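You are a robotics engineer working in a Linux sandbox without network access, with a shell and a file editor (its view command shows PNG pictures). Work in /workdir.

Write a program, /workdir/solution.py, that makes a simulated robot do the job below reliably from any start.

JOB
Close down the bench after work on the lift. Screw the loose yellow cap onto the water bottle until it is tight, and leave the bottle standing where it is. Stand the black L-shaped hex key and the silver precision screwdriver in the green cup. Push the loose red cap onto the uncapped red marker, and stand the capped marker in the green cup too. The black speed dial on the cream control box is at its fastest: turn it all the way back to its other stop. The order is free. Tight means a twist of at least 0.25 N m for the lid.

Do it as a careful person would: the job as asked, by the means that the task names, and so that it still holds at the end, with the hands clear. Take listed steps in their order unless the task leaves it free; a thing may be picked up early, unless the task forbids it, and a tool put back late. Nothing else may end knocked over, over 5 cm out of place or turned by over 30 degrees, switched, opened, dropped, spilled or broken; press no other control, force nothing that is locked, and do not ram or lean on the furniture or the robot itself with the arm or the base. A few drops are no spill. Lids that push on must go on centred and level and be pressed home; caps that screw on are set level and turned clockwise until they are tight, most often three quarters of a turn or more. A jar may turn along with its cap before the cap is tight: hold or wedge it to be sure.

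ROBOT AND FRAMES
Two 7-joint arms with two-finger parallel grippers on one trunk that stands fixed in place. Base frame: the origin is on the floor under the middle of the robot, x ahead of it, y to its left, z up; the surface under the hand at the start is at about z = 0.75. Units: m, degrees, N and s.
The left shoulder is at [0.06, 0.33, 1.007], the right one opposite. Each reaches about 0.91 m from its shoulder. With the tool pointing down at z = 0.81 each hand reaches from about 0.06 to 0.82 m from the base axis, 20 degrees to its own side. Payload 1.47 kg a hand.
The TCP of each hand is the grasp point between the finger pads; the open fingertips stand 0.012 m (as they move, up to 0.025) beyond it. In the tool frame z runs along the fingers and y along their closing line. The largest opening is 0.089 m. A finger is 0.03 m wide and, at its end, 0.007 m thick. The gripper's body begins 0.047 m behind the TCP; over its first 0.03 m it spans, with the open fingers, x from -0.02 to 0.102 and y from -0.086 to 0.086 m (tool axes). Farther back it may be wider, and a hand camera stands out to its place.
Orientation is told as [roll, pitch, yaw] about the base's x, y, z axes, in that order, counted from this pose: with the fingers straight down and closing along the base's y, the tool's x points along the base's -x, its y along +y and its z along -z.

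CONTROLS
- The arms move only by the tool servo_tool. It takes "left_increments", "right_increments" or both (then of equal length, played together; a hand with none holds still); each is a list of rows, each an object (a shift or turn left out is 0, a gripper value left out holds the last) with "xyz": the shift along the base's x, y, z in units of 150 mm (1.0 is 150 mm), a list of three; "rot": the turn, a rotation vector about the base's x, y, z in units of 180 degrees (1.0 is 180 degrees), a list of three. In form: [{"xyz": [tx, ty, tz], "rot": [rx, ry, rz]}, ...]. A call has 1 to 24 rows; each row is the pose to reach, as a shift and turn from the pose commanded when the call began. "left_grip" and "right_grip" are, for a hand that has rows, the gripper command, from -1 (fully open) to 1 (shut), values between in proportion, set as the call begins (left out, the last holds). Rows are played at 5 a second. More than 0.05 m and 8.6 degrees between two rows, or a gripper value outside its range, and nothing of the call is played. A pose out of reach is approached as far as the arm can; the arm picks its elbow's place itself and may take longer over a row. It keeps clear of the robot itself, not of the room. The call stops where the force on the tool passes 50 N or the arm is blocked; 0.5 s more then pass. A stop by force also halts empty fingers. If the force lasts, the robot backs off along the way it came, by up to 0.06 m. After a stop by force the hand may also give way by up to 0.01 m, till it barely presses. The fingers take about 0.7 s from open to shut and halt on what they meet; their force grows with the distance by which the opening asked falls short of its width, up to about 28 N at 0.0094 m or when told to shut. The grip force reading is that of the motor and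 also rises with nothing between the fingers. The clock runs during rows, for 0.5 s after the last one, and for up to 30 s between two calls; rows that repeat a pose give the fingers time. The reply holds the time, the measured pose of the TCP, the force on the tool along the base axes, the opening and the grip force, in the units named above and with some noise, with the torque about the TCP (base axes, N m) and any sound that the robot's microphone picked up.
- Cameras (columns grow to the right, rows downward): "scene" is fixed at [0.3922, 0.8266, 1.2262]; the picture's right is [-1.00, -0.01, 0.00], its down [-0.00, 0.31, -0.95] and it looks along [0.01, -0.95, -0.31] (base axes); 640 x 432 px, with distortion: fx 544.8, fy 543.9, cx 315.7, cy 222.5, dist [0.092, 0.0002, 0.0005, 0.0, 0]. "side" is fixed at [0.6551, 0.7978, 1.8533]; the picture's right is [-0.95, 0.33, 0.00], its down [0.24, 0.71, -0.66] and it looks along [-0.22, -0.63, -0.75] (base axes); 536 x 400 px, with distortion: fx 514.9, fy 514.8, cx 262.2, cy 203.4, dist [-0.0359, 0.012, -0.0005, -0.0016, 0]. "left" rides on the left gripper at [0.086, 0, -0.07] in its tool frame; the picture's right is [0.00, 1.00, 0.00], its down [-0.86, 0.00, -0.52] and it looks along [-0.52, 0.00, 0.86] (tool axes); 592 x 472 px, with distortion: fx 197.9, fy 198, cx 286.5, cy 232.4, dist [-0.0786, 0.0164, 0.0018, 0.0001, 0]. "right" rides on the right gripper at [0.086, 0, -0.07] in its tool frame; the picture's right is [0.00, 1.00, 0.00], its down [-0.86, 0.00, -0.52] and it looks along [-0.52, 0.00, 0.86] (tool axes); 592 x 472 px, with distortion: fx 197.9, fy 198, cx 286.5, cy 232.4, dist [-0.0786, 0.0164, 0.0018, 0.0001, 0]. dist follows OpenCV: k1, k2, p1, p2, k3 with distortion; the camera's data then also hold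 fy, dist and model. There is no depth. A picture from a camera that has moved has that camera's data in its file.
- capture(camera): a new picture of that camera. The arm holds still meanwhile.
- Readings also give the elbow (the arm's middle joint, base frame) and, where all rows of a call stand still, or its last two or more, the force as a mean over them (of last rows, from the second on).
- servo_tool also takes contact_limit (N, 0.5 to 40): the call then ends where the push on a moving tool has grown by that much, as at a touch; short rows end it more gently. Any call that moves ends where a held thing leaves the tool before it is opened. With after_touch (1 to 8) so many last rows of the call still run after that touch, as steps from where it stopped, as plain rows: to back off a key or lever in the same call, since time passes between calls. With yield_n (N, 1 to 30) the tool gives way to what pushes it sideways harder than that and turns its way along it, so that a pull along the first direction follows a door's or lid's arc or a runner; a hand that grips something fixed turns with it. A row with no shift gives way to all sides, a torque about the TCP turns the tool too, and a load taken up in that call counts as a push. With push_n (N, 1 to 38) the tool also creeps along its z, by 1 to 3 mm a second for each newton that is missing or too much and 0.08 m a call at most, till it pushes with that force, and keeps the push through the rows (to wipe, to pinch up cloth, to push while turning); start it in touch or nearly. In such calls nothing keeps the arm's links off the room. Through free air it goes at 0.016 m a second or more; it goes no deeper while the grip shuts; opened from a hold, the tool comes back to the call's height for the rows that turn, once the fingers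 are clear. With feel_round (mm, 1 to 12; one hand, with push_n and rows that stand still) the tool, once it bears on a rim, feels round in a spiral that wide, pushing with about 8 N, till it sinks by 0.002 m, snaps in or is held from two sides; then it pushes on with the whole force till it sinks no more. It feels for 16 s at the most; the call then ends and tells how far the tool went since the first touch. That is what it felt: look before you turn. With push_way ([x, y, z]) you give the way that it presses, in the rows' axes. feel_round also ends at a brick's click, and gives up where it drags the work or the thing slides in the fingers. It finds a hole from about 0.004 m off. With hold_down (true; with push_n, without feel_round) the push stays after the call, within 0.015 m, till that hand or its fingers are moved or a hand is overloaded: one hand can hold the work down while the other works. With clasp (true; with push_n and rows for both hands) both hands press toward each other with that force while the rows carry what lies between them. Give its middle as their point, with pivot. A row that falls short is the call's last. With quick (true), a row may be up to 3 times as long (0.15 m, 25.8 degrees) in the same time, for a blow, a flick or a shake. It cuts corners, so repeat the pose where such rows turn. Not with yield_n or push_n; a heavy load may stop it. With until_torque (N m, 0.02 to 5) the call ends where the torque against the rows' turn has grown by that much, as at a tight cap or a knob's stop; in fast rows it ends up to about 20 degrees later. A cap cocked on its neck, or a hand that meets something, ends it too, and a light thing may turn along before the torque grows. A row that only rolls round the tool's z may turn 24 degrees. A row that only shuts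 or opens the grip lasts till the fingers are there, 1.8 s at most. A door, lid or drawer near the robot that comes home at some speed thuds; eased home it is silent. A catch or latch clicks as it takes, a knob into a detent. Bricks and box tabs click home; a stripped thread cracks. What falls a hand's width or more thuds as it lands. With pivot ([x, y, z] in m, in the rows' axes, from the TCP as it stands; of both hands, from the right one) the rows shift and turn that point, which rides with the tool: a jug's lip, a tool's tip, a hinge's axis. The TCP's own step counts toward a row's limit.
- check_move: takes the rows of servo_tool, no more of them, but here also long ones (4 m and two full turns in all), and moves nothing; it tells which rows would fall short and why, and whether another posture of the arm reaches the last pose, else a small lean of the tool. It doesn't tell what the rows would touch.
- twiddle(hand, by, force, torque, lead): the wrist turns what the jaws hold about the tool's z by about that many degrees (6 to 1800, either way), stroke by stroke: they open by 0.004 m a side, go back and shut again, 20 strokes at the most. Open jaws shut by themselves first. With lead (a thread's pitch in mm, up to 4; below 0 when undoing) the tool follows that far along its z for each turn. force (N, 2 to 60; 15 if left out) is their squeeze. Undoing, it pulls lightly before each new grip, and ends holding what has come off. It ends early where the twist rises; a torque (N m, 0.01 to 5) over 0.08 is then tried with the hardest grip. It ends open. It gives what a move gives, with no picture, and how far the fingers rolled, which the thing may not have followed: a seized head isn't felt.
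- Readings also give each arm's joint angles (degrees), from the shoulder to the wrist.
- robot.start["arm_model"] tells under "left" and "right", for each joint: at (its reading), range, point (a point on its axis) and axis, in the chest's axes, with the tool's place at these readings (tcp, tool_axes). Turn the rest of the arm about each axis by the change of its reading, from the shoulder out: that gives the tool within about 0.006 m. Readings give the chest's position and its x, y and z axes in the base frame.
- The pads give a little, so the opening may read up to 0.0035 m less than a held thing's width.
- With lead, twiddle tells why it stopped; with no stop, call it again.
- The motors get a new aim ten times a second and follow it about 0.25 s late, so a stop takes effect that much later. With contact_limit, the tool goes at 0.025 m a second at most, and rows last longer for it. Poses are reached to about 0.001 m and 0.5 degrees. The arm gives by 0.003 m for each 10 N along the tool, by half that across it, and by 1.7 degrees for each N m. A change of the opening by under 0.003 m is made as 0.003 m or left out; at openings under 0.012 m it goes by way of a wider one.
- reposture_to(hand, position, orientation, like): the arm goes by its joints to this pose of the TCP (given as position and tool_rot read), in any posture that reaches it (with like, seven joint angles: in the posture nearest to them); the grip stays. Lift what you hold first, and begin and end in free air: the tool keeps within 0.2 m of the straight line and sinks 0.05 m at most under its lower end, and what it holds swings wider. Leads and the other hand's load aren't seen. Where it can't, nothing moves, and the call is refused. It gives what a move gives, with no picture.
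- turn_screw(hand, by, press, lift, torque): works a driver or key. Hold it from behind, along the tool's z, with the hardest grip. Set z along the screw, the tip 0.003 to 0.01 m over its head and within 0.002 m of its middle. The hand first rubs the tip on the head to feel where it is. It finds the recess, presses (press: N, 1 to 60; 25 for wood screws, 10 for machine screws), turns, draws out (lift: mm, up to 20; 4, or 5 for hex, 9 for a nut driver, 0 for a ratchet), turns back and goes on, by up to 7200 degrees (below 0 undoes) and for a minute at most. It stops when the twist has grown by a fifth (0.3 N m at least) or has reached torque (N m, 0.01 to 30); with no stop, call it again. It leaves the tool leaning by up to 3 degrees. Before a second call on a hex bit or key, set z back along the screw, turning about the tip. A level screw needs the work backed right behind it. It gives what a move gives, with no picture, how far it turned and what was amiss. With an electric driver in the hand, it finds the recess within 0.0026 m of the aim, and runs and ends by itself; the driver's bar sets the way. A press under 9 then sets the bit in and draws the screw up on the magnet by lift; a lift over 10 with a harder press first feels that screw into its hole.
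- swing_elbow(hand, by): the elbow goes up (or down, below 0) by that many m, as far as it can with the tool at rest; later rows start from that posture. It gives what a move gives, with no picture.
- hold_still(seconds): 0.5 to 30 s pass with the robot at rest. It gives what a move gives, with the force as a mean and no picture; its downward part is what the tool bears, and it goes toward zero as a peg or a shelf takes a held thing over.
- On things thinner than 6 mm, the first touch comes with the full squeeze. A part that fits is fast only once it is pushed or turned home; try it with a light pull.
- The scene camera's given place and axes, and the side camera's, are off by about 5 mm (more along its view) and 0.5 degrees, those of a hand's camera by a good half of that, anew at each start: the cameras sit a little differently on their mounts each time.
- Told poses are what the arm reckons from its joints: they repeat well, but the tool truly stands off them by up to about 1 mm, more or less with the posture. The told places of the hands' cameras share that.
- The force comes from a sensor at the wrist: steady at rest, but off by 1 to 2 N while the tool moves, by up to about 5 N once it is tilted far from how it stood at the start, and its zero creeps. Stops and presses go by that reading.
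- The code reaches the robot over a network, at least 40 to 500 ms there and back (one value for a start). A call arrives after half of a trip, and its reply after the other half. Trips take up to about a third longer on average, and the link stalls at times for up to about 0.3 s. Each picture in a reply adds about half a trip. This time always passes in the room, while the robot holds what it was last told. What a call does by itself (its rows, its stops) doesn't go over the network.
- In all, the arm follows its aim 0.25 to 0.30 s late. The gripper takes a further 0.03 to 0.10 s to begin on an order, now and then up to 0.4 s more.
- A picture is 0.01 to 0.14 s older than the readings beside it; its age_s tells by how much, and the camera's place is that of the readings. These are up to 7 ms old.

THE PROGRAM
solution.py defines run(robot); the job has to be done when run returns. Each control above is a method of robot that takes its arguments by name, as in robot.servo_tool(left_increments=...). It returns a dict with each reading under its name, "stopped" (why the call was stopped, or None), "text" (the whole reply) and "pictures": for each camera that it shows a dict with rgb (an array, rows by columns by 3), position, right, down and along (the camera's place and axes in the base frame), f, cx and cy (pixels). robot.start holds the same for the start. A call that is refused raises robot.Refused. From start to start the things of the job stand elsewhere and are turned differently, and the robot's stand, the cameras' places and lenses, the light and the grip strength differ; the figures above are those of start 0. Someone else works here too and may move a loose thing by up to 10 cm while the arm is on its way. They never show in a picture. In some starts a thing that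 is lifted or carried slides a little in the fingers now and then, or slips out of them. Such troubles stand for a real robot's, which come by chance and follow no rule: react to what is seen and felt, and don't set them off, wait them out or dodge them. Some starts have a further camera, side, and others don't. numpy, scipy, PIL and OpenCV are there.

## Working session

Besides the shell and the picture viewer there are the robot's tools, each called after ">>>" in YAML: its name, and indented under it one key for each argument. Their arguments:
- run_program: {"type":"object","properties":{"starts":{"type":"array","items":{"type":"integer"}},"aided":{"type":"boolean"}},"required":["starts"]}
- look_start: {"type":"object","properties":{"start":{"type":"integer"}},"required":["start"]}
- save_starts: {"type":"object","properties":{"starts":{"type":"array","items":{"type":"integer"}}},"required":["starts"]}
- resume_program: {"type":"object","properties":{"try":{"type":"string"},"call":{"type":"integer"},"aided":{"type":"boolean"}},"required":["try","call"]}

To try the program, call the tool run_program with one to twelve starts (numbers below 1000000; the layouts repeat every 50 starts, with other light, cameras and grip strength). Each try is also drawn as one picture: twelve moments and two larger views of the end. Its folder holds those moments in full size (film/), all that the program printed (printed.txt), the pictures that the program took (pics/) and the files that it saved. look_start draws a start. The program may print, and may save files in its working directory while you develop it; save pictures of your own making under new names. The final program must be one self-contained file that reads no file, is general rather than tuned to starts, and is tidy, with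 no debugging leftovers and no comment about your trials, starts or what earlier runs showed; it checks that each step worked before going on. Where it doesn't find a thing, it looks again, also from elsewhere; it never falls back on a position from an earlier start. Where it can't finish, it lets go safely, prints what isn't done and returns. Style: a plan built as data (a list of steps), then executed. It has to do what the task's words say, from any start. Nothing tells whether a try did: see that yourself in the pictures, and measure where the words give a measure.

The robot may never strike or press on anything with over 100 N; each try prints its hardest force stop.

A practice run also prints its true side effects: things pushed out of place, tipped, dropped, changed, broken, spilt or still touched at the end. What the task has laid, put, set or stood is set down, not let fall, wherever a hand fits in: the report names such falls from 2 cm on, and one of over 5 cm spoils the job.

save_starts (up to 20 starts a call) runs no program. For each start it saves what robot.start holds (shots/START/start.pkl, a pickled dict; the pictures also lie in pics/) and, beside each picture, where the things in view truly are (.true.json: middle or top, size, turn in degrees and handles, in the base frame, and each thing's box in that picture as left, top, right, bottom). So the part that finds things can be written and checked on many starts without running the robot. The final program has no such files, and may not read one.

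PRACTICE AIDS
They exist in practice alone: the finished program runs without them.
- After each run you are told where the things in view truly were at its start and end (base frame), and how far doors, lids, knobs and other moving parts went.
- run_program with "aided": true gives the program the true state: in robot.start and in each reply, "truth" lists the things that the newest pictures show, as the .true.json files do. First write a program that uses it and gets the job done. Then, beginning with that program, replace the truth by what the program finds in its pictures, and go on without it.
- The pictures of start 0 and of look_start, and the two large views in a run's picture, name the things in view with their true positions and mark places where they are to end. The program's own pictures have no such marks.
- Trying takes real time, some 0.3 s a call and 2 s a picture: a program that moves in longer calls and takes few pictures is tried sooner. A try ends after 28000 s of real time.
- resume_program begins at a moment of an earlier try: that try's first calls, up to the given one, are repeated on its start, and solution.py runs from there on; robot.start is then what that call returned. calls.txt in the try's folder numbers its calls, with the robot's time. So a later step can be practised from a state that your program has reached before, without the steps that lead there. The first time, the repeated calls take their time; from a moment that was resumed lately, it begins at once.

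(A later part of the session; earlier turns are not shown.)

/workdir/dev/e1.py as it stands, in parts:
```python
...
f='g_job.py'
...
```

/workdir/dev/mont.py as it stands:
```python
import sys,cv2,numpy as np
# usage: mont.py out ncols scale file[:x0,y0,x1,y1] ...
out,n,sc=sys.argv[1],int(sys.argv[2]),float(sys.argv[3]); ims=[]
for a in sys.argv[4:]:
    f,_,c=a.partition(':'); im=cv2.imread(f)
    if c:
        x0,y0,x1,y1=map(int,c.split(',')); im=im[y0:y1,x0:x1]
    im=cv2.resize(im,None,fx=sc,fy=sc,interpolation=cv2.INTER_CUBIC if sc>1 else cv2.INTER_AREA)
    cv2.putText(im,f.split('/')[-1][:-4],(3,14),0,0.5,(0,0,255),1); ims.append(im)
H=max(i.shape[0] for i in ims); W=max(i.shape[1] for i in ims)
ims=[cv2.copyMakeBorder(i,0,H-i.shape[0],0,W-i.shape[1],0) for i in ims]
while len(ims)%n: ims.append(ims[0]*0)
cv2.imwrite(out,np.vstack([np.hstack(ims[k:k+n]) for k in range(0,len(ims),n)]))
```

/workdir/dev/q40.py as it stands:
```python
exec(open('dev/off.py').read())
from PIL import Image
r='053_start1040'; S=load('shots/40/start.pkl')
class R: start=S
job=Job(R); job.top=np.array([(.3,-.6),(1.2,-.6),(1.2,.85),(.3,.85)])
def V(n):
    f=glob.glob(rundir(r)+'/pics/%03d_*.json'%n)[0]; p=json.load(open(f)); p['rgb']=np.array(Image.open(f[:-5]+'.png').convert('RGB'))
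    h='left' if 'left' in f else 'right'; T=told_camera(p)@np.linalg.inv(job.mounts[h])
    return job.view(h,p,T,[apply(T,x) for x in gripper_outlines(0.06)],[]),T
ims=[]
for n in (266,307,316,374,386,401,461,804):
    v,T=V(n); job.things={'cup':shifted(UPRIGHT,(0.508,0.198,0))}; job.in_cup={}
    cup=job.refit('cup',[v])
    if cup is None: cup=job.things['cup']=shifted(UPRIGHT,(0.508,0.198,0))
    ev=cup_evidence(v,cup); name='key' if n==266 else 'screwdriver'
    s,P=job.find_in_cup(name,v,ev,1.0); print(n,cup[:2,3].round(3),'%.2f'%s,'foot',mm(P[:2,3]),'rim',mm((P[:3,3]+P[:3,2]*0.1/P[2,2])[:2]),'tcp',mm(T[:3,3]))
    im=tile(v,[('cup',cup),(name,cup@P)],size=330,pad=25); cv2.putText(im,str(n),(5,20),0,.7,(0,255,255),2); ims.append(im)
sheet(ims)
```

View /workdir/dev/m.png

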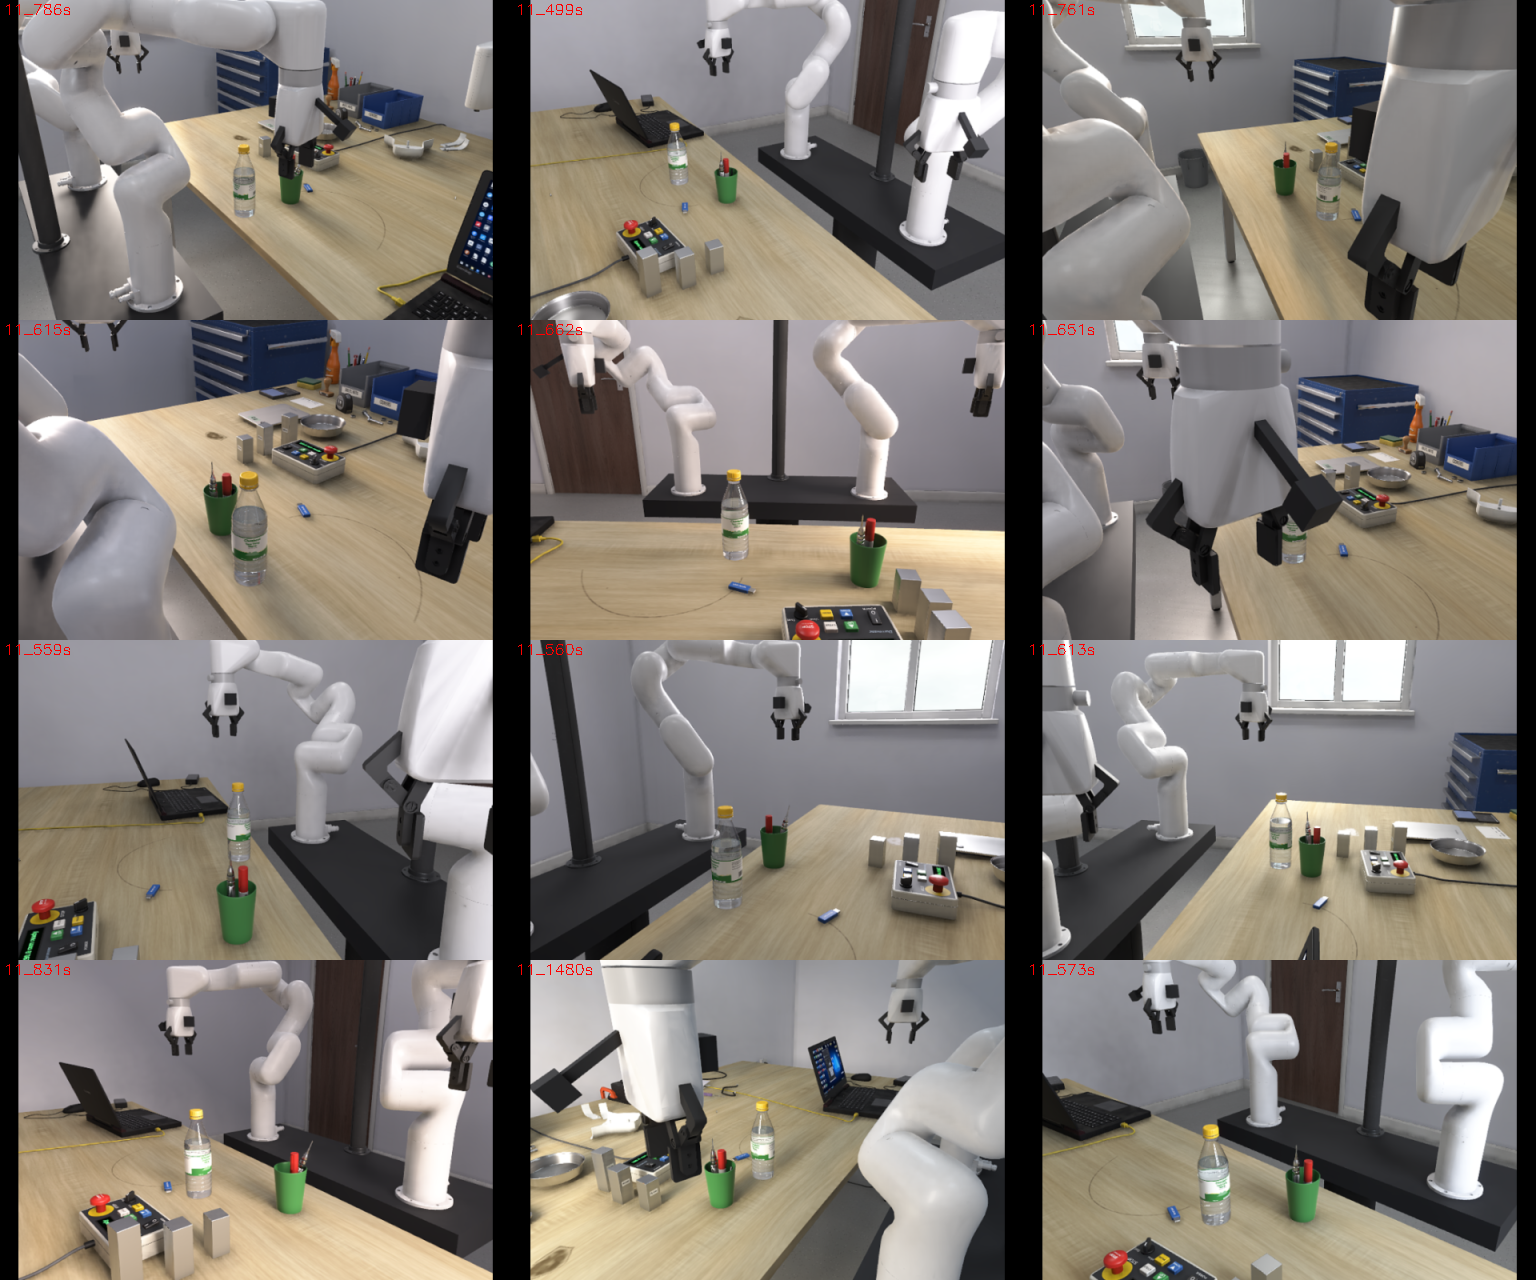

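```bash
cd /workdir; cat src/e_bench.py; cat build.sh; cat dev/debug.py
```

```text
# ---------------------------------------------------------------- what is where, and getting about

PARKED = {hand: tool((0.3, 0.52 * SIDE[hand], 1.08), 70.0 * SIDE[hand]) for hand in HANDS}
LOOKOUTS = [((0.42, 0.3, 1.05), 80.0), ((0.55, 0.16, 1.05), 10.0), ((0.36, 0.12, 1.05), 120.0),
            ((0.56, 0.4, 1.05), 30.0), ((0.33, 0.42, 1.05), -40.0), ((0.42, 0.1, 1.05), -30.0)]
HOVER = 0.07
TALL = ("bottle", "closed bottle", "cup")
WIDTHS = {"lid": 2 * LID_RADIUS, "cap": 2 * PEN_RADIUS, "marker": 2 * PEN_RADIUS, "capped marker": 2 * PEN_RADIUS,
          "key": 2 * KEY_RADIUS, "screwdriver": 0.015}


def near(T, name, reach=0.14):
    x, y, _ = at(T, SHAPES[name].middle)
    return x - reach, x + reach, y - reach, y + reach


def apart(name, A, B):
    """How far the thing's outline lies apart between two of its poses."""
    return np.linalg.norm(apply(A, SHAPES[name].outline) - apply(B, SHAPES[name].outline), axis=1).max()


class Bench:
    """Keeps track of the things, looks at them and moves the hands among them."""

    def __init__(self, robot):
        self.rig, self.random = Rig(robot), np.random.default_rng(0)
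        self.loose = ["cup", "box", "bottle", "marker", "lid", "cap", "screwdriver", "key"]
        self.things, self.in_cup, self.held, self.fallen, self.lost = {}, {}, {}, {}, []
        self.top, self.clutter, self.earlier, self.wood = None, np.zeros((0, 3)), [], dict.fromkeys(HANDS, WOOD)
        self.first_pictures = {hand: [robot.start["pictures"][hand]] for hand in HANDS}
        self.mounts = {hand: np.linalg.inv(self.rig.pose(hand)) @ told_camera(self.first_pictures[hand][0])
                       for hand in HANDS}
        self.first_stances = [self.stance(hand, self.first_pictures[hand][0]) for hand in HANDS]

    def carrier(self, name):
        return next((hand for hand, (load, _) in self.held.items() if load == name), None)

    def carried(self, hand):
        return self.rig.pose(hand) @ self.held[hand][1]

    def poses(self):
        """Where each thing is whose place is known."""
        in_cup = {name: self.things["cup"] @ T for name, T in self.in_cup.items() if "cup" in self.things}
        return {**self.things, **in_cup, **{name: self.carried(hand) for hand, (name, _) in self.held.items()}}

    def missing(self):
        return [name for name in self.loose if name not in self.poses() and name not in self.in_cup]

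    def join(self, first, second, whole):
        """Notes that two things have become one."""
        self.loose = [name for name in self.loose if name not in (first, second)] + [whole]
        self.things.pop(second, None)
        if first in self.things:
            self.things[whole] = self.things.pop(first)

    # ---- looking

    def stance(self, hand, picture):
        """A picture with the pose of its hand, and the pieces of that hand and of the other arm."""
        own, other = ([apply(self.rig.pose(h), piece) for piece in gripper_outlines(self.rig.opening(h))]
                      for h in (hand, OTHER[hand]))
        spheres = self.rig.spheres(OTHER[hand])
        other += [skin(sphere[None] * (1, 1, 1, 1.15), 40) for sphere in spheres[spheres[:, 3] > 0.02]]
        return hand, picture, self.rig.pose(hand), own, other

    def view(self, hand, picture, T, own, other):
        view = View(picture, T @ self.mounts[hand], self.wood[hand], other).hiding(before=own)
        view.cues()
        self.wood[hand] = view.wood
        if self.top is not None:
            view.back_with(self.top)
        return view

    def look(self, hand):
        return self.view(*self.stance(hand, self.rig.picture(hand)))

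    def without_others(self, views, name=None, *beside):
        """The views without the robot and the known things, as far as they can hide or resemble the one named."""
        poses, cues, cleared = self.poses(), SHAPES[name].cues if name else (), []
        parts = [(part.cue, apply(T, part.outline)) for other, T in poses.items()
                 if other != name and other not in beside for part in SHAPES[other].parts]
        for view in views:
            far = view.depth(apply(poses[name], SHAPES[name].outline)).mean() if name in poses else np.inf
            alike, before, behind = [], [], []
            for cue, piece in parts + [("", piece) for piece in view.other_arm]:
                (alike if cue in cues else behind if view.depth(piece).min() > far else before).append(piece)
            cleared.append(view.hiding(alike, before, behind))
        return cleared

    def refit(self, name, views, *beside):
        """Finds a thing again at or near its last place; forgets it if it is not there."""
        views, last = self.without_others(views, name, *beside), self.things.pop(name)
        T = search(name, views, self.top, self.earlier, near(last, name), last)
        if T is not None:
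            self.things[name] = T
        return T

    def notice_changes(self, views, *but):
        """Follows any thing that the views show to have left its place."""
        for name, last in list(self.things.items()):
            shape = SHAPES[name]
            clear = [] if name in but else self.without_others(views, name)
            if (any(patch.shares.min() > 0.5 for patch in patches_of(shape, last, clear, 0.9))
                    and match_of(shape, last, clear, 1.6) < (0.72 if name == "cup" else 0.6 * shape.least_match)):
                T = search(name, clear, self.top, self.earlier, near(last, name), last)
                self.things[name] = last if T is None else T

    def lookout_stances(self, lookout):
        (x, y, z), camera_side = lookout
        stances = []
        for hand in HANDS:
            goal = tool((x, y * SIDE[hand], z), camera_side * SIDE[hand])
            if hand not in self.held and self.go(hand, goal[None], FULL_OPEN) is not None:
                stances.append(self.stance(hand, self.rig.picture(hand)))
        return stances

    def first_views(self):
        """Looks over the bench, and learns from that how the cameras sit and where the bench ends."""
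        stances = self.first_stances + self.lookout_stances(LOOKOUTS[0]) + self.lookout_stances(LOOKOUTS[1])
        for hand in HANDS:
            pictures = [picture for h, picture, *_ in stances if h == hand]
            self.mounts[hand] = find_mount(pictures, self.mounts[hand], self.rig.opening(hand))
        views = [self.view(*stance) for stance in stances]
        self.top = find_bench_top(self.without_others(views))
        for view in views:
            view.back_with(self.top)
        return views

    def survey(self, lookalike=()):
        """Looks from one place after another until every loose thing is found, but not in the look-alike pieces."""
        first = self.top is None
        views, lookouts = (self.first_views(), LOOKOUTS[2:]) if first else ([], LOOKOUTS)
        for lookout in [None] * first + lookouts:
            if lookout:
                views += [self.view(*stance) for stance in self.lookout_stances(lookout)]
                self.notice_changes(views[-2:])
            for name in self.missing() if views else []:
                clear = [view.hiding(alike=lookalike) for view in self.without_others(views, name)]
                T = search(name, clear, self.top, self.earlier)
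                if T is not None:
                    self.things[name] = T
                if T is not None and not self.earlier:
                    own = cKDTree(apply(T, SHAPES[name].spheres[:, :3]))
                    self.clutter = self.clutter[own.query(self.clutter)[0] > 0.025]
            if not self.missing():
                break
        self.lost = self.missing()
        if first:
            views = self.without_others(views)
            self.clutter = np.concatenate([find_clutter(views), fence_of(self.top)])
            known = [piece for name, T in self.things.items() for piece in pieces_of(name, T)]
            self.earlier = [view.hiding(alike=known) for view in views[:6]] if not self.missing() else []

    def look_elsewhere(self, name):
        """Takes a thing that can't be got at for a look-alike, if it is then found in another place."""
        last, self.earlier = self.locate(name), []
        del self.things[name]
        self.survey(pieces_of(name, last))
        self.things.setdefault(name, last)

    def locate(self, name):
        if name not in self.things:
            self.survey()
        if name not in self.things:
            raise Trouble(f"the {name} is not to be seen")
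        return self.things[name]

    def watch(self, hand, point, leans, distances, merit_of=None):
        """A view of the point from this hand, or None; merit_of tells how good each direction of sight is."""
        sides, lean, distance = self.random.uniform(*np.transpose([(-180, 180), leans, distances]), (400, 3)).T
        poses = tool(point, sides, lean) @ pose(-distance[:, None] * Z)
        eyes = at(poses, self.mounts[hand][:3, 3])
        sights = unit(point - eyes)
        merits = self.space(hand).merits(poses, 0.03) - 8 * distance + (merit_of(sights) if merit_of else 0.0)
        tall = [self.rig.spheres(OTHER[hand])] + [moved_spheres(T, SHAPES[name].spheres[::20])
                                                  for name, T in self.things.items() if name in TALL]
        rays = np.pad(np.linspace(eyes, point, 8, axis=1)[:, :5], ((0, 0), (0, 0), (0, 1)))
        merits -= 4 * (least_gap(rays, np.concatenate(tall)) < 0.02)
        behind = point + sights * (TABLE - point[2]) / np.minimum(sights[:, 2:], -0.01)
        merits -= 3 * (inset(self.top, behind) < min(0.08, point[2] - TABLE))
        return None if self.go(hand, poses[best_first(merits, 6)], 0.06) is None else self.look(hand)

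    def refit_load(self, hand, views, *beside):
        """Finds how the load really sits: it can have slid between the pads, or turned on them."""
        name, grip = self.held[hand]
        shape, plain = (SHAPES["lid in hand"], 0.65) if name == "lid" else (SHAPES[name], 0.8)
        T, views = self.rig.pose(hand), self.without_others(views, name, *beside)
        pinch = pose((0, 0, fingertip(WIDTHS[name]) - 0.008))
        x, y, z = T[:3, :3].T

        def fit(slid):
            fitted = refine(shape, T @ slid, views, (0.002 * x, 0.0008 * y, 0.002 * z),
                            (0.008 * x, 0.05 * y, 0.008 * z), (np.linalg.inv(slid) @ pinch)[:3, 3])
            return match_of(shape, fitted, views), np.linalg.inv(T) @ fitted

        def in_each_view(slid, blur=0.9):
            return np.mean([match_of(shape, T @ slid, [view], blur) for view in views])

        match, slid = fit(grip)
        if match < plain:
            slides = [pinch @ pose((dx, 0, dz)) @ turn(Y, angle) @ np.linalg.inv(pinch) @ grip
                      for dx, dz in ((0, 0), (-0.008, 0), (0.008, 0), (0, 0.008), (0, -0.008))
                      for angle in (0, -8, 8, -17, 17, -28, 28, -40, 40)]
            slides += [grip @ pose(-back * Z) for back in (0.015, 0.022, 0.029, 0.036) if name == "marker"]
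            other_match, other = fit(max(slides, key=lambda slide: in_each_view(slide, 2.0)))
            if other_match > match + 0.1 and in_each_view(other) > in_each_view(slid) + 0.05:
                match, slid = other_match, other
        if match > 0.7 * shape.least_match:
            self.held[hand] = name, slid
        return match

    # ---- moving

    def space(self, hand, leave_out=(), opening=None, loaded=True, doubt=0.012):
        """What this hand has to keep clear of, but for the things or the other hand that are left out.

        What sticks out of the cup is thickened by doubt, as its lean is known only roughly.
        """
        name, grip = self.held.get(hand, (None, None))
        base = np.r_[self.rig.arms[OTHER[hand]].shoulder, 0.0] + [(0, 0, 0, 0.155), (0, 0, -0.17, 0.1)]
        filled = {thing: moved_spheres(T, SHAPES[thing].spheres) for thing, T in self.poses().items()
                  if thing not in leave_out and thing != name}
        for thing in set(filled) & set(self.in_cup):
            filled[thing][:, 3] += doubt * ramp(filled[thing][:, 2] - TABLE, CUP_HEIGHT, CUP_HEIGHT + 0.05)
        spheres = [*filled.values(), base] + ([] if OTHER[hand] in leave_out else [self.rig.spheres(OTHER[hand])])
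        load = None
        if name and loaded:
            load = moved_spheres(grip, SHAPES[name].spheres[::1 + len(SHAPES[name].spheres) // 60])
        return Space(self.rig.arms[hand], np.concatenate([skin(np.concatenate(spheres)), self.clutter]),
                     self.rig.opening(hand) if opening is None else opening, load)

    def check_loads(self):
        for hand, (name, _) in list(self.held.items()):
            if self.rig.opening(hand) < 0.45 * WIDTHS[name]:
                self.fallen[name] = at(self.carried(hand), SHAPES[name].middle)
                del self.held[hand]
                self.rig.call("hold_still", seconds=3.0)        # it has to lie still before it is looked for
                raise Trouble(f"the {name} slipped from the fingers")

    def play(self, hand, path, opening=None, **options):
        """Moves a hand, and makes sure afterwards that neither hand has lost its load."""
        stopped = self.rig.play(hand, path, opening, **options)
        self.check_loads()
        return stopped

    def line(self, hand, goal, opening=None, step=0.04, **options):
        path = between(self.rig.pose(hand), goal, step)
        return self.play(hand, np.concatenate([path, path[-1:]]), opening, **options)

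    def shift(self, hand, by, **options):
        return self.line(hand, shifted(self.rig.pose(hand), by), **options)

    def fingers(self, hand, opening):
        self.play(hand, self.rig.pose(hand)[None], opening)

    def release(self, hand, by=0.012):
        self.held.pop(hand, None)
        self.fingers(hand, self.rig.opening(hand) + by)

    def press(self, hand, way, force, rows=1, **options):
        self.play(hand, np.array([self.rig.pose(hand)] * rows), push_n=force, push_way=list(way), **options)

    def travel(self, hand, space, goal, onward, opening, most_drift):
        """Goes to the goal by rows, or with no most_drift by way of a swing aloft; False if there is no way."""
        start, posture = self.rig.pose(hand), self.rig.joints(hand)
        if most_drift:
            path = space.route(start, posture, goal, onward, most_drift)
            if path is None or not self.rig.gets_through(hand, np.concatenate([path, onward])):
                return False
            stopped = self.play(hand, path, opening)
        else:
            legs = space.detour(start, posture, goal, onward)
            if legs is None or not self.rig.gets_through(hand, legs[0]):
                return False
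            stopped = self.play(hand, legs[0], opening)
            swung = not stopped and self.rig.reposture(hand, legs[2][0], legs[1])
            self.check_loads()
            if not stopped and not (swung and self.rig.gets_through(hand, np.concatenate([legs[2], onward]))):
                return False
            stopped = stopped or self.play(hand, legs[2])
        shift, spin = difference(self.rig.pose(hand), goal)
        if stopped or np.linalg.norm(shift) > 0.008 or np.linalg.norm(spin) > 0.07:
            raise Trouble(f"the {hand} hand did not get through: {stopped or 'it fell short'}")
        return True

    def can_follow(self, hand, space, path):
        return space.passage(self.rig.joints(hand), path) is not None and self.rig.gets_through(hand, path)

    def get_clear(self, hand):
        """Moves a hand that is hemmed in to a freer place nearby; False if it is free as it is, or finds no way."""
        space, start = self.space(hand), self.rig.pose(hand)
        aloft = space.way_aloft(start, self.rig.joints(hand))
        if aloft and self.rig.gets_through(hand, aloft[0]):
            return False
        sizes = self.random.random((800, 1))
        shifts = self.random.uniform((-0.2, -0.2, 0.02), (0.2, 0.2, 0.2), (800, 3)) * sizes
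        spins = Rotation.from_rotvec(self.random.normal(0.0, 0.4, (800, 3)) * sizes).as_matrix()
        goals = pose(start[:3, 3] + shifts, spins @ start[:3, :3])
        merits = space.merits(goals) + 10 * shifts[:, 2] - 5 * shifts @ unit(start[:3, 3] - space.arm.shoulder)
        for goal in goals[best_first(merits, 300)]:
            path = between(start, goal, 0.02)
            if (space.is_free(np.array([start, goal]), min(0.004, space.hand_gaps(start) - 0.002))
                    and self.can_follow(hand, space, path)):
                return not self.play(hand, path, contact_limit=6.0)
        return False

    def go(self, hand, goals, opening=None, onward=lambda k: np.zeros((0, 4, 4))):
        """Takes the hand to the first of the goals to which there is a way; gives its number, or None."""
        manners = [(np.pi,), (None,)] if hand in self.held else [(1.0, None), (np.pi,)]
        for _ in range(4 if len(goals) else 0):
            space = self.space(hand, opening=opening)
            for drifts, k in itertools.product(manners, range(len(goals))):
                if any(self.travel(hand, space, goals[k], onward(k), opening, drift) for drift in drifts):
                    return k
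            if not self.get_clear(hand):
                break
        return None

    def park(self, hand):
        if np.linalg.norm(difference(self.rig.pose(hand), PARKED[hand])[0]) > 0.1:
            self.go(hand, shifted(PARKED[hand], np.array([0 * Z, 0.08 * Z, 0.08 * X])))

    def make_way(self, hand, point):
        """Leaves room for the other hand to work at the point. A load stays low, and well over the bench."""
        if hand not in self.held:
            return self.park(hand)
        space, now = self.space(hand), self.rig.pose(hand)
        x, y, spin = self.random.uniform((0.36, -0.1, -180), (0.68, 0.52, 180), (700, 3)).T
        poses = pose(np.stack([x, y * SIDE[hand], 0 * x], -1)) @ turn(Z, spin) @ pose(rotation=now[:3, :3])
        poses = np.concatenate([now[None], shifted(poses, (TABLE + HOVER - space.lowest(poses))[:, None] * Z)])
        lane = np.pad(np.linspace(self.rig.arms[OTHER[hand]].shoulder, point, 8), ((0, 0), (0, 1)))
        arm = np.concatenate([moved_spheres(poses, space.all), space.arm.link_spheres(space.arm.solve(poses)[0])], 1)
        room = least_gap(arm * (1, 1, 0, 1), lane * (1, 1, 0, 1))
        shift, spin = difference(now, poses)
        merits = (space.merits(poses, 0.03) + 40 * np.minimum(room, 0.2) - 3 * np.linalg.norm(shift, axis=1)
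                  - 0.4 * np.linalg.norm(spin, axis=1) - 3 * (inset(self.top, poses[:, :3, 3]) < 0.1))
        if room[0] < 0.18 and merits.argmax() > 0:
            self.go(hand, poses[best_first(merits, 4)])
#!/bin/bash
# build.sh [dev]
cd /workdir; cat src/[a-z]_*.py > solution.py; [ "$1" = dev ] && cat dev/debug.py >> solution.py; python -c "import ast;ast.parse(open('solution.py').read())"


# ================================================================ DEV ONLY
import pickle as _pk, time as _time, functools as _ft, traceback as _tb
_D = dict(n=0, truth={}, job=None, depth=0, t0=_time.time(), ncall=0, pend=[])
_TN = {'cup': 'plastic cup', 'bottle': 'water bottle', 'closed bottle': 'water bottle', 'box': 'speed dial', 'lid': 'lid',
       'marker': 'permanent marker', 'capped marker': 'permanent marker', 'cap': 'marker cap',
       'screwdriver': 'precision screwdriver', 'key': 'hex key'}
_log = open('log.txt', 'w')
def _p(*a):
    j = _D['job']; t = j.rig.state.get('t', 0) if j else 0
    print('%3d %5.0f' % (_D['ncall'], t), ' ' * _D['depth'] + ' '.join(str(x) for x in a), file=_log, flush=True)
def _r(v, k=1000, d=1): return np.round(np.asarray(v, float) * k, d).tolist()
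def _centre(name, T):
    if name == 'box': return at(T, (0, -0.0027, 0.054))
    if name == 'capped marker': return at(T, (0, 0, 0.059))
    if name == 'screwdriver': return at(T, (0, 0, 0.0865))
    if name in ('bottle', 'closed bottle'): return at(T, (0, 0, 0.1065))
    return at(T, SHAPES[name].middle)
def _err(name, T):
    t = _D['truth'].get(_TN[name])
    if T is None: return 'None (true %s)' % (t and t['centre'])
    s = 'at %s' % _r(_centre(name, T), 1000, 0)
    if t:
        s += ' err %s' % _r(_centre(name, T) - t['centre'])
        if name == 'box': s += ' head %.1f dialyaw %s' % (bearing(T[:3, 0]), t.get('now'))
        elif SHAPES[name].has_heading(T) and abs(T[2, 2]) < 0.3:
            s += ' dyaw %.1f' % ((bearing(T[:3, 2]) - t['yaw'] - {'key': 180, 'screwdriver': 0}.get(name, 90) + 180) % 360 - 180)
        else: s += ' tilt %.0f/%s' % (np.degrees(np.arccos(min(1, abs(T[2, 2])))), t.get('tilt'))
    return s
def _flush():
    j = _D['job']
    for n, view in _D['pend']:
        im = cv2.resize(view.rgb.astype(np.uint8)[..., ::-1], None, fx=2, fy=2, interpolation=cv2.INTER_CUBIC)
        for name, T in j.poses().items():
            for piece in pieces_of(name, T):
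                if view.depth(piece).min() > 0.01:
                    h = cv2.convexHull(np.round(np.clip(view.project(piece) * 2 + 0.5, -4000, 4000) * 16).astype(np.int32))
                    cv2.polylines(im, [h], True, (255, 0, 255), 1, cv2.LINE_AA, 4)
        cv2.imwrite('o%03d.jpg' % n, im, [cv2.IMWRITE_JPEG_QUALITY, 85])
    _D['pend'] = []
_call = Rig.call
def _call2(self, name, **k):
    if name != 'capture' and _D['job'] and _D['pend']: _flush()
    before = {h: self.pose(h) for h in HANDS}
    _D['ncall'] += 1
    try: r = _call(self, name, **k)
    except Trouble as e:
        _p('  . REFUSED', e, k.get('hand') and (np.degrees(self.joints(k['hand'])).round().tolist(), np.round(k['like']).tolist(), _r(self.pose(k['hand'])[:3, 3], 1000, 0), _r(k['position'], 1000, 0))); raise
    for t in r.get('truth', []) if name == 'capture' else []: _D['truth'][t['name']] = t
    if name == 'servo_tool':
        h = 'left' if 'left_increments' in k else 'right'
        opts = {a: b for a, b in k.items() if 'increments' not in a}
        for a in r:
            if 'leant' in a: _p('LEANT', a)
        if r['stopped'] or r.get('heard') or 'out of reach' in r['text'] or set(opts) - {'contact_limit', h + '_grip'} or opts.get(h + '_grip') == 1:
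            _p('  .', h[0], len(k[h + '_increments']), 'rows', {a: np.round(b, 2).tolist() for a, b in opts.items()}, '->', _r(self.pose(h)[:3, 3]), 'op', _r(self.opening(h)),
               'F', r[h + '_ft_force'], 'M', r[h + '_moment'], str(r['stopped'])[:40], r.get('heard', ''), [str(v)[:110] for a, v in r.items() if 'out of reach' in a])
    if name == 'check_move' and any('fall short' in a for a in r): _p('  . check', r['text'][:130])
    if name == 'reposture_to': _p('  . repost', k['hand'][0], r['stopped'], np.round(np.degrees(self.joints(k['hand'])) - k['like']).tolist())
    return r
Rig.call = _call2
def _wrap(cls, name, after=None, enter=True):
    f = getattr(cls, name)
    def w(s, *a, **k):
        _D['job'] = s
        if enter: _p(name, *[x for x in a if isinstance(x, (str, float))])
        _D['depth'] += enter
        try: r = f(s, *a, **k)
        except Trouble as e:
            if enter and not hasattr(e, 'told'): e.told = _p('TROUBLE', e)
            raise
        except Exception as e:
            if not hasattr(e, 'told'): e.told = _p('CRASH', _tb.format_exc()[-1200:])
            raise
        finally: _D['depth'] -= enter
        if after: after(s, r, *a)
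        return r
    setattr(cls, name, w)
_stance = Bench.stance
def _stance2(s, hand, picture):
    r = _stance(s, hand, picture); n = picture['n'] = _D['ncall'] + (900 if _D['ncall'] == 0 and hand == 'right' else 0)
    d = {k: v for k, v in s.__dict__.items() if k not in ('rig', 'first_pictures', 'first_stances', 'spots', 'earlier')}
    _pk.dump(dict(job=d, state={k: v for k, v in s.rig.state.items() if k not in ('pictures', 'text')}, stance=r, truth=dict(_D['truth'])), open('s%03d.pkl' % n, 'wb'))
    return r
Bench.stance = _stance2
_wrap(Bench, 'view', lambda s, v, h, p, *a: _D['pend'].append((p['n'], v)), False)
def _after_survey(s, r, *a):
    for n in s.loose: _p('  found', n, _err(n, s.poses().get(n)))
    _p('  clutter', len(s.clutter), 'top', np.round(s.top, 2).tolist()); _pk.dump(s.clutter, open('clutter.pkl', 'wb'))
_wrap(Bench, 'survey', _after_survey)
_wrap(Bench, 'refit', lambda s, r, n, *v: _p('refit', n, _err(n, r)), False)
_wrap(Job, 'refit_bottle', lambda s, r, v: _p('neck', _err('bottle', r)), False)
_wrap(Bench, 'refit_load', lambda s, r, h, *a: _p('load', s.held[h][0], 'match %.2f' % r, _err(s.held[h][0], s.carried(h)), 'grip', _r(s.held[h][1][:3, 3]), _r(s.held[h][1][:3, 2], 1, 2)), False)
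_wrap(Bench, 'go', lambda s, r, h, g, *a: r is None and _p('NO ROUTE', h, len(g)), False)
_wrap(Job, 'read_dial', lambda s, r, h: _p('dial', r, s.dial), False)
_wrap(Job, 'find_in_cup', lambda s, r, n, *a: _p('in cup', n, 'sure %.2f' % r[0], _err(n, s.things['cup'] @ r[1])), False)
_wrap(Job, 'cap_gap', lambda s, r, *a: _p('gap %.1f' % (1e3 * r)), False)
_wrap(Job, 'lid_on_neck', lambda s, r: _p('lid on neck', _err('lid', r)), False)
_wrap(Job, 'sits_well', lambda s, r, T: _p('sits', r, _r(T[:3, 3] - s.things['bottle'][:3, 3]), 'tilt %.1f' % np.degrees(np.arccos(min(1, T[2, 2])))), False)
_wrap(Job, 'turn_lid', lambda s, r, h, a: _p('turned', r, round(s.lid_turn), 'twist %.2f' % (s.rig.moment(h)[2] - a)), False)
_wrap(Job, 'find_mouth', lambda s, r, n, h: _p('mouth', r, n, _r(s.things[n][:3, 2], 1, 2), _D['truth'].get(_TN[n])))
_hol = hollowness
def hollowness(*a):
    r = _hol(*a); _p('hollowness %.2f' % r); return r
_wrap(Job, 'look_at_cap', lambda s, r, *a: _p('cap in marker frame', _r((np.linalg.inv(r[0]) @ r[1])[:3, 3]), _r((np.linalg.inv(r[0]) @ r[1])[:3, 2], 1, 3)), False)
_wrap(Job, 'lift_inward', lambda s, r, h: r and _p('lifted inward', _r(s.rig.pose(h)[:3, 3], 1000, 0)), False)
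for _n in ('get_clear', 'take', 'close_in', 'set_down', 'slide', 'close_bottle', 'hold_bottle', 'seat_lid', 'grip_lid', 'lift_lid', 'turn_dial', 'cap_marker', 'push_cap', 'keep_capped_marker',
           'stand_in_cup', 'clear_round_cup', 'aim_over_cup', 'check_in_cup', 'recover', 'let_go', 'withdraw'):
    if hasattr(Job, _n): _wrap(Job, _n)
_run = run
def run(robot):
    try: _run(robot)
    except Exception:
        _p(_tb.format_exc()); print(_tb.format_exc()[-900:])
    _flush(); _p('END wall %.0f cpu %.0f' % (_time.time() - _D['t0'], _time.process_time()))
```

```bash
cd /workdir; sed -n 1,60p src/b_shapes.py; head -5 runs/053_start1040/calls.txt; sed -n 268,330p runs/053_start1040/calls.txt | cut -c1-120; python3 dev/q41.py
```

```text
# ---------------------------------------------------------------- what the things look like

@dataclass
class Part:
    """A convex piece of a thing: its colour cue, the points of its outline and spheres that fill it."""
    cue: str
    outline: np.ndarray
    spheres: np.ndarray


def drum(cue, low, high, radius, top_radius=None, place=np.eye(4), hollow=False):
    top_radius = radius if top_radius is None else top_radius
    circle = heading(np.arange(0.0, 360.0, 15.0 if radius < 0.02 else 7.5))
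    rings = np.linspace((low, radius), (high, top_radius), 2 + int((high - low) / 0.005))
    wall = circle * rings[:, None, 1:] + Z * rings[:, None, :1]
    if hollow:
        spheres = np.pad(wall.reshape(-1, 3), ((0, 0), (0, 1)))
    elif radius < 0.01:
        inset = np.minimum(rings[:, 1] * 0.8, (high - low) / 2)
        spheres = np.pad(np.stack([np.clip(rings[:, 0], low + inset, high - inset), rings[:, 1]], 1), ((0, 0), (2, 0)))
    else:
        spheres = np.pad(np.concatenate([wall[:, ::2] * (k, k, 1) for k in (0.3, 0.65, 1.0)], 1).reshape(-1, 3),
                         ((0, 0), (0, 1)))
    return Part(cue, apply(place, wall[[0, -1]].reshape(-1, 3)), moved_spheres(place, spheres))


def block(cue, xs, ys, zs):
    lattice = [np.linspace(a, b, 2 + int((b - a) / 0.007)) for a, b in (xs, ys, zs)]
    return Part(cue, np.array(list(itertools.product(xs, ys, zs))), np.array(list(itertools.product(*lattice, [0.0]))))


@dataclass
class Shape:
    """A thing in its own frame, z along its axis.

    Parts without a cue are solid but are not compared; where a clear or glossy part is, the picture tells nothing.
    """
    parts: list
    rests: list                 # the poses in which it can rest on the bench at the origin
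    least_match: float = 0.5
    least_first_match: float = 0.0      # where it was not known to be
    round: bool = True
    telltale: object = None     # the pieces of it without which it is something else
    bands: tuple = ()           # the stretches of its axis on which it is dark all round

    def __post_init__(self):
        self.outline = np.concatenate([part.outline for part in self.parts])
        self.spheres = np.concatenate([part.spheres for part in self.parts])
        self.middle = (self.outline.min(0) + self.outline.max(0)) / 2
        self.cues = sorted({part.cue for part in self.parts} - {"", "clear"})

    def has_heading(self, T):
        return not self.round or bool(abs(T[2, 2]) < 0.9)


def lying(radius, side=Y):
    return frame((0, 0, TABLE + radius), X, side)

1 0.3 s check_move
2 5.7 s servo_tool
3 10.0 s servo_tool
4 10.1 s capture
5 10.4 s check_move
268 528.4 s capture
269 529.5 s servo_tool
270 531.6 s servo_tool
271 531.8 s check_move
272 537.3 s servo_tool
273 538.6 s servo_tool
274 539.4 s check_move
275 544.9 s servo_tool
276 548.3 s servo_tool
277 548.4 s capture
278 553.4 s check_move
279 557.1 s servo_tool
280 557.2 s capture
281 558.5 s servo_tool
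282 561.4 s servo_tool
283 561.5 s capture
284 562.9 s servo_tool
285 565.6 s servo_tool
286 566.7 s servo_tool
287 567.0 s check_move
288 568.8 s servo_tool
289 570.1 s check_move
290 574.4 s servo_tool
291 574.5 s check_move
292 578.4 s servo_tool
293 578.5 s capture
294 579.7 s servo_tool
295 582.5 s servo_tool
296 582.6 s capture
297 583.9 s servo_tool
298 586.5 s servo_tool
299 587.8 s servo_tool
300 588.1 s check_move
301 590.4 s servo_tool
302 593.1 s check_move
303 597.5 s servo_tool
304 597.9 s check_move
305 602.3 s servo_tool
306 602.4 s capture
307 602.6 s capture
308 605.1 s servo_tool
309 605.2 s capture
310 605.5 s capture
311 606.6 s servo_tool
312 611.5 s servo_tool
313 614.2 s servo_tool
314 616.8 s servo_tool
315 618.7 s servo_tool
316 618.8 s capture
317 619.0 s capture
318 622.1 s servo_tool
319 623.5 s servo_tool
320 624.2 s check_move
321 629.7 s servo_tool
322 630.8 s servo_tool
323 631.2 s check_move
324 636.6 s servo_tool
325 638.3 s servo_tool
326 638.4 s capture
327 639.7 s check_move
328 641.5 s servo_tool
329 644.3 s reposture_to
330 644.4 s check_move
key 0.5974792057412913 [-10.7, 10.8, 10.1] [-8.4, -27.6, 94.2] [21.5, 2.8, 5.6]
0.31309313276980183
[[ 0.999 -0.005  0.051 -0.007]
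 [-0.005 -1.    -0.009  0.001]
 [ 0.051  0.009 -0.999  0.135]
 [ 0.     0.     0.     1.   ]]
368 foot [15.2, -37.6, 186.7] axis [0.07 0.06 1.  ] gap 27 at h 127 [4.8]
380 foot [13.9, 9.9, 174.2] axis [-0.15  0.04  0.99] gap -5 at h 104 [1.9, 1.2]
396 foot [13.2, -8.0, 170.9] axis [-0.1  -0.12  0.99] gap -10 at h 91 [3.1, 1.4]
411 foot [14.8, 6.3, 170.3] axis [-0.12  0.13  0.98] gap -10 at h 10 [3.0, 1.5]
426 foot [8.5, -3.7, 170.4] axis [-0.18 -0.07  0.98] gap -13 at h 110 [3.1, 1.4]
441 foot [-32.3, 0.9, 168.4] axis [-0.13 -0.03  0.99] gap 4 at h 8 [5.5, 1.7, 2.3]
457 foot [-28.0, -0.7, 168.7] axis [-0.1  -0.04  0.99] gap 5 at h 9 [5.4, 1.8, 2.2]
473 foot [-28.1, 0.8, 168.6] axis [-0.09  0.02  1.  ] gap 7 at h 9 [5.5, 1.8, 2.2]
488 foot [-29.0, 0.3, 169.2] axis [-0.1  -0.01  0.99] gap 5 at h 9 [5.5, 1.7, 2.3]
505 foot [16.2, -0.4, 170.4] axis [-0.13 -0.11  0.99] gap -9 at h 90 [1.8, 1.1]
520 foot [4.9, 6.1, 171.1] axis [-0.21  0.06  0.97] gap -13 at h 101 [3.9, 1.6]
534 foot [3.6, 2.1, 170.7] axis [-0.21 -0.    0.98] gap -14 at h 101 [3.8, 1.7]
550 foot [-27.5, -3.6, 169.7] axis [-0.07 -0.06  1.  ] gap 8 at h 10 [5.5, 1.6, 2.2]
567 foot [8.3, 6.8, 170.1] axis [-0.2   0.04  0.98] gap -10 at h 40 [3.9, 1.7]
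582 foot [-30.3, 9.6, 169.2] axis [-0.1   0.1   0.99] gap 10 at h 9 [5.4, 1.8, 2.3]
598 foot [-25.9, -6.8, 168.5] axis [-0.08 -0.11  0.99] gap 6 at h 9 [5.5, 1.7, 2.3]
613 foot [-26.8, 0.3, 169.2] axis [-0.1  -0.02  0.99] gap 3 at h 9 [5.5, 1.7, 2.3]
629 foot [-32.1, -3.1, 169.4] axis [-0.14 -0.05  0.99] gap 2 at h 9 [5.5, 1.7, 2.3]
644 foot [-23.2, 1.9, 169.0] axis [-0.09 -0.04  1.  ] gap 2 at h 9 [5.5, 1.5, 2.3]
660 foot [-28.4, -7.7, 169.3] axis [-0.11 -0.07  0.99] gap 3 at h 9 [5.5, 1.7, 2.3]
676 foot [16.3, 8.9, 169.5] axis [-0.14  0.07  0.99] gap -6 at h 59 [3.0, 1.5]
692 foot [-26.6, 4.3, 168.5] axis [-0.11  0.01  0.99] gap 2 at h 9 [5.4, 1.9, 2.3]
707 foot [-23.1, -7.7, 168.8] axis [-0.07 -0.09  0.99] gap 5 at h 9 [5.5, 1.5, 2.3]
724 foot [15.5, 6.7, 168.7] axis [-0.11  0.06  0.99] gap -8 at h 59 [3.1, 1.4]
738 foot [7.4, 3.6, 169.0] axis [-0.03  0.11  0.99] gap -9 at h 59 [5.4, 2.8, 2.7]
754 foot [-23.3, -3.2, 169.2] axis [-0.07 -0.13  0.99] gap 7 at h 9 [5.5, 1.6, 2.3]
770 foot [-27.4, -7.9, 169.4] axis [-0.12 -0.07  0.99] gap 0 at h 9 [5.4, 1.7, 2.3]
785 foot [-33.8, -3.3, 169.3] axis [-0.14  0.    0.99] gap 6 at h 9 [5.5, 3.2, 1.7]
```

```bash
cd /workdir; sed -n 345,412p runs/053_start1040/calls.txt | tr '\n' ';'; echo; cat dev/q40.py; ls runs/053_start1040/pics | sed -n 1,400p | grep png | tr '\n' ' '; grep -n "CUP_\|DRIVER_\|BARREL\|PEN_RADIUS =" src/a_geometry.py src/b_shapes.py | head -20
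```

```text
345 668.7 s servo_tool;346 670.6 s servo_tool;347 671.8 s servo_tool;348 672.5 s check_move;349 677.9 s servo_tool;350 680.2 s servo_tool;351 680.4 s check_move;352 682.9 s servo_tool;353 683.0 s capture;354 683.4 s check_move;355 688.9 s servo_tool;356 691.1 s servo_tool;357 691.2 s capture;358 692.2 s check_move;359 693.2 s servo_tool;360 696.3 s servo_tool;361 697.7 s servo_tool;362 698.4 s check_move;363 703.8 s servo_tool;364 706.1 s servo_tool;365 706.3 s check_move;366 709.0 s servo_tool;367 709.1 s capture;368 709.5 s check_move;369 715.0 s servo_tool;370 716.0 s servo_tool;371 716.2 s capture;372 717.1 s check_move;373 718.2 s servo_tool;374 721.2 s servo_tool;375 722.7 s servo_tool;376 723.3 s check_move;377 728.9 s servo_tool;378 730.0 s servo_tool;379 730.2 s check_move;380 733.3 s servo_tool;381 733.4 s capture;382 733.9 s check_move;383 739.4 s servo_tool;384 741.6 s servo_tool;385 741.7 s capture;386 742.7 s check_move;387 743.7 s servo_tool;388 746.8 s servo_tool;389 748.2 s servo_tool;390 748.9 s check_move;391 754.3 s servo_tool;392 756.4 s servo_tool;393 756.9 s check_move;394 762.4 s servo_tool;395 766.0 s servo_tool;396 766.1 s capture;397 766.5 s check_move;398 772.0 s servo_tool;399 773.1 s servo_tool;400 773.2 s capture;401 773.9 s check_move;402 774.9 s servo_tool;403 780.4 s servo_tool;404 782.1 s servo_tool;405 784.4 s servo_tool;406 785.1 s check_move;407 790.5 s servo_tool;408 791.6 s servo_tool;409 791.7 s check_move;410 793.6 s servo_tool;411 793.7 s capture;412 794.1 s check_move;
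exec(open('dev/off.py').read())
from PIL import Image
r='053_start1040'; S=load('shots/40/start.pkl')
class R: start=S
job=Job(R); job.top=np.array([(.3,-.6),(1.2,-.6),(1.2,.85),(.3,.85)])
def V(n):
    f=glob.glob(rundir(r)+'/pics/%03d_*.json'%n)[0]; p=json.load(open(f)); p['rgb']=np.array(Image.open(f[:-5]+'.png').convert('RGB'))
    h='left' if 'left' in f else 'right'; T=told_camera(p)@np.linalg.inv(job.mounts[h])
    return job.view(h,p,T,[apply(T,x) for x in gripper_outlines(0.06)],[]),T
ims=[]
for n in (266,307,316,374,386,401,461,804):
    v,T=V(n); job.things={'cup':shifted(UPRIGHT,(0.508,0.198,0))}; job.in_cup={}
    cup=job.refit('cup',[v])
    if cup is None: cup=job.things['cup']=shifted(UPRIGHT,(0.508,0.198,0))
    ev=cup_evidence(v,cup); name='key' if n==266 else 'screwdriver'
    s,P=job.find_in_cup(name,v,ev,1.0); print(n,cup[:2,3].round(3),'%.2f'%s,'foot',mm(P[:2,3]),'rim',mm((P[:3,3]+P[:3,2]*0.1/P[2,2])[:2]),'tcp',mm(T[:3,3]))
    im=tile(v,[('cup',cup),(name,cup@P)],size=330,pad=25); cv2.putText(im,str(n),(5,20),0,.7,(0,255,255),2); ims.append(im)
sheet(ims)
000_left.png 000_right.png 000_scene.png 000_side.png 005_left.png 010_right.png 014_left.png 017_right.png 024_right.png 027_right.png 041_left.png 044_left.png 052_right.png 053_left.png 055_right.png 056_left.png 058_right.png 059_left.png 065_right.png 066_left.png 069_left.png 070_right.png 096_left.png 106_left.png 109_left.png 113_left.png 124_left.png 127_left.png 141_left.png 148_right.png 151_right.png 173_right.png 177_left.png 180_right.png 186_left.png 189_left.png 202_left.png 207_left.png 210_left.png 225_left.png 228_right.png 231_left.png 234_right.png 240_left.png 243_left.png 254_left.png 261_right.png 266_left.png 273_left.png 282_right.png 285_right.png 295_right.png 301_left.png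 307_right.png 316_right.png 320_right.png 323_right.png 333_left.png 336_left.png 347_right.png 348_left.png 350_right.png 351_left.png 358_right.png 359_left.png 368_left.png 374_right.png 380_left.png 386_right.png 396_left.png 401_right.png 411_left.png 415_right.png 426_left.png 430_right.png 441_left.png 446_right.png 457_left.png 461_right.png 473_left.png 477_right.png 488_left.png 493_right.png 505_left.png 509_right.png 520_left.png 524_right.png 534_left.png 538_right.png 550_left.png 554_right.png 567_left.png 571_right.png 582_left.png 586_right.png 598_left.png 602_right.png 613_left.png 617_right.png 629_left.png 633_right.png 644_left.png 648_right.png 660_left.png 664_right.png 676_left.png 680_right.png 692_left.png 696_right.png 707_left.png 711_right.png 724_left.png 728_right.png 738_left.png 742_right.png 754_left.png 758_right.png 770_left.png 774_right.png 785_left.png 789_right.png 795_left.png 804_left.png src/b_shapes.py:63:CUP_HEIGHT, CUP_FLOOR, CUP_FOOT, CUP_RIM = 0.1, 0.003, 0.027, 0.0365
src/b_shapes.py:66:PEN_RADIUS, NECK_RADIUS, BARREL_END, NECK_END, MARKER_LENGTH, CAP_LENGTH = 0.009, 0.006, 0.089, 0.108, 0.118, 0.046
src/b_shapes.py:67:CAP_END = BARREL_END + CAP_LENGTH
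src/b_shapes.py:69:DRIVER_LENGTH, DRIVER_RADIUS = 0.166, 0.0083
src/b_shapes.py:72:BARREL = [drum("red", 0.0, 0.009, PEN_RADIUS), drum("pale", 0.009, 0.059, PEN_RADIUS),
src/b_shapes.py:73:          drum("red", 0.059, 0.064, PEN_RADIUS), drum("pale", 0.064, BARREL_END, PEN_RADIUS)]
src/b_shapes.py:74:NIB = [drum("red", BARREL_END, NECK_END, NECK_RADIUS), drum("red", NECK_END, MARKER_LENGTH, 0.0018)]
src/b_shapes.py:79:DRIVER = [drum("steel", 0.0, 0.005, 0.0045, 0.008), drum("steel", 0.005, 0.0555, DRIVER_RADIUS),
src/b_shapes.py:81:          drum("steel", 0.1215, 0.1385, 0.0055, 0.0022), drum("steel", 0.1385, DRIVER_LENGTH, 0.0011)]
src/b_shapes.py:85:    "cup": Shape([drum("green", 0.0, CUP_HEIGHT, CUP_FOOT, CUP_RIM, hollow=True)], [UPRIGHT], 0.5),
src/b_shapes.py:102:    "marker": Shape(BARREL + NIB, [lying(PEN_RADIUS)], 0.42),
src/b_shapes.py:103:    "capped marker": Shape(BARREL + [drum("red", BARREL_END, CAP_END, PEN_RADIUS),
```

>>> save_starts:
  starts: [1040]

```text
shots/1040: start.pkl, pics/000_scene.true.json, pics/000_right.true.json, pics/000_left.true.json, pics/000_side.true.json
```

```bash
cd /workdir; cat dev/ed.py; python3 - <<'E'
calls=[l.split() for l in open('runs/053_start1040/calls.txt')]
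import glob
pics=sorted(f.split('/')[-1][:-4] for f in glob.glob('runs/053_start1040/pics/*.png') if '000_' not in f)
caps=[int(c[0]) for c in calls if c[3]=='capture']
print([(p,c) for p,c in zip(pics,caps) if 250<int(p[:3])<420])
E
sed -n 328,346p runs/053_start1040/calls.txt | tr '\n' ';'; cat dev/N
```

```text
def sub(f,a,b,n=1):
    s=open('/workdir/src/'+f).read(); assert s.count(a)>=1,(f,a); assert n!=1 or s.count(a)==1,(f,a,s.count(a)); open('/workdir/src/'+f,'w').write(s.replace(a,b))
def between_marks(f,a,b,new):
    s=open('/workdir/src/'+f).read(); i=s.index(a); j=s.index(b,i); open('/workdir/src/'+f,'w').write(s[:i]+new+s[j:])
[('254_left', 219), ('261_right', 225), ('266_left', 230), ('273_left', 237), ('282_right', 245), ('285_right', 248), ('295_right', 257), ('301_left', 263), ('307_right', 268), ('316_right', 277), ('320_right', 280), ('323_right', 283), ('333_left', 293), ('336_left', 296), ('347_right', 306), ('348_left', 307), ('350_right', 309), ('351_left', 310), ('358_right', 316), ('359_left', 317), ('368_left', 326), ('374_right', 332), ('380_left', 337), ('386_right', 343), ('396_left', 353), ('401_right', 357), ('411_left', 367), ('415_right', 371)]
328 641.5 s servo_tool;329 644.3 s reposture_to;330 644.4 s check_move;331 646.1 s servo_tool;332 646.2 s capture;333 647.6 s check_move;334 652.7 s servo_tool;335 653.0 s check_move;336 657.8 s servo_tool;337 657.9 s capture;338 659.1 s check_move;339 660.8 s servo_tool;340 664.7 s reposture_to;341 664.8 s check_move;342 666.6 s servo_tool;343 666.7 s capture;344 667.7 s check_move;345 668.7 s servo_tool;346 670.6 s servo_tool;#!/bin/bash
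# dev/N prefix : anything out of the ordinary
for d in runs/$1_*; do r=${d#runs/}; echo "== $r $(grep -c . $d/log.txt) $(grep -h 'turned ' $d/log.txt | sed 's/.*turned//' | tr '\n' ' ') $(grep -h 'END' $d/log.txt | sed 's/.*END//')"
grep -h "TROUBLE\|LEANT\|CRASH\|set_down\|lift_lid\|REFUSED\|None (true\|thud\|NO ROUTE\|dial False\|get_clear\|mouth\|push_cap.*\|feel_round.*way..[^-]" $d/log.txt | grep -v "push_cap" | sed 's/\.0\([],]\)/\1/g; s/, /,/g; s/   */ /g' | cut -c1-${W:-70} | head -${H:-12}
python3 - $d/log.txt <<'P'
import re,sys
for l in open(sys.argv[1]):
    m=re.search(r'(refit|load|neck|in cup|lid on neck|found) (.*)err \[(.*?)\]',l)
    if m:
        e=[abs(float(x)) for x in m[3].split(',')]; lim=12 if m[1] in('in cup',) else 9 if m[1]=='found' else 5
        if max(e)>lim and 'box' not in l: print('  big',re.sub(' +',' ',l.strip())[:110])
n=open(sys.argv[1]).read()
k={w:n.count(w) for w in('push_cap','feel_round','close_in','aim_over_cup','grip_lid')}
if k['push_cap']>1 or k['feel_round']>1 or k['aim_over_cup']>3: print('  ',k)
P
done
```

```bash
cd /workdir; P=runs/053_start1040/pics; python3 dev/mont.py dev/m.png 3 0.9 $P/359_left.png $P/358_right.png $P/368_left.png $P/374_right.png $P/380_left.png $P/386_right.png $P/446_right.png $P/789_right.png $P/804_left.png
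```

```text
(no output)
```

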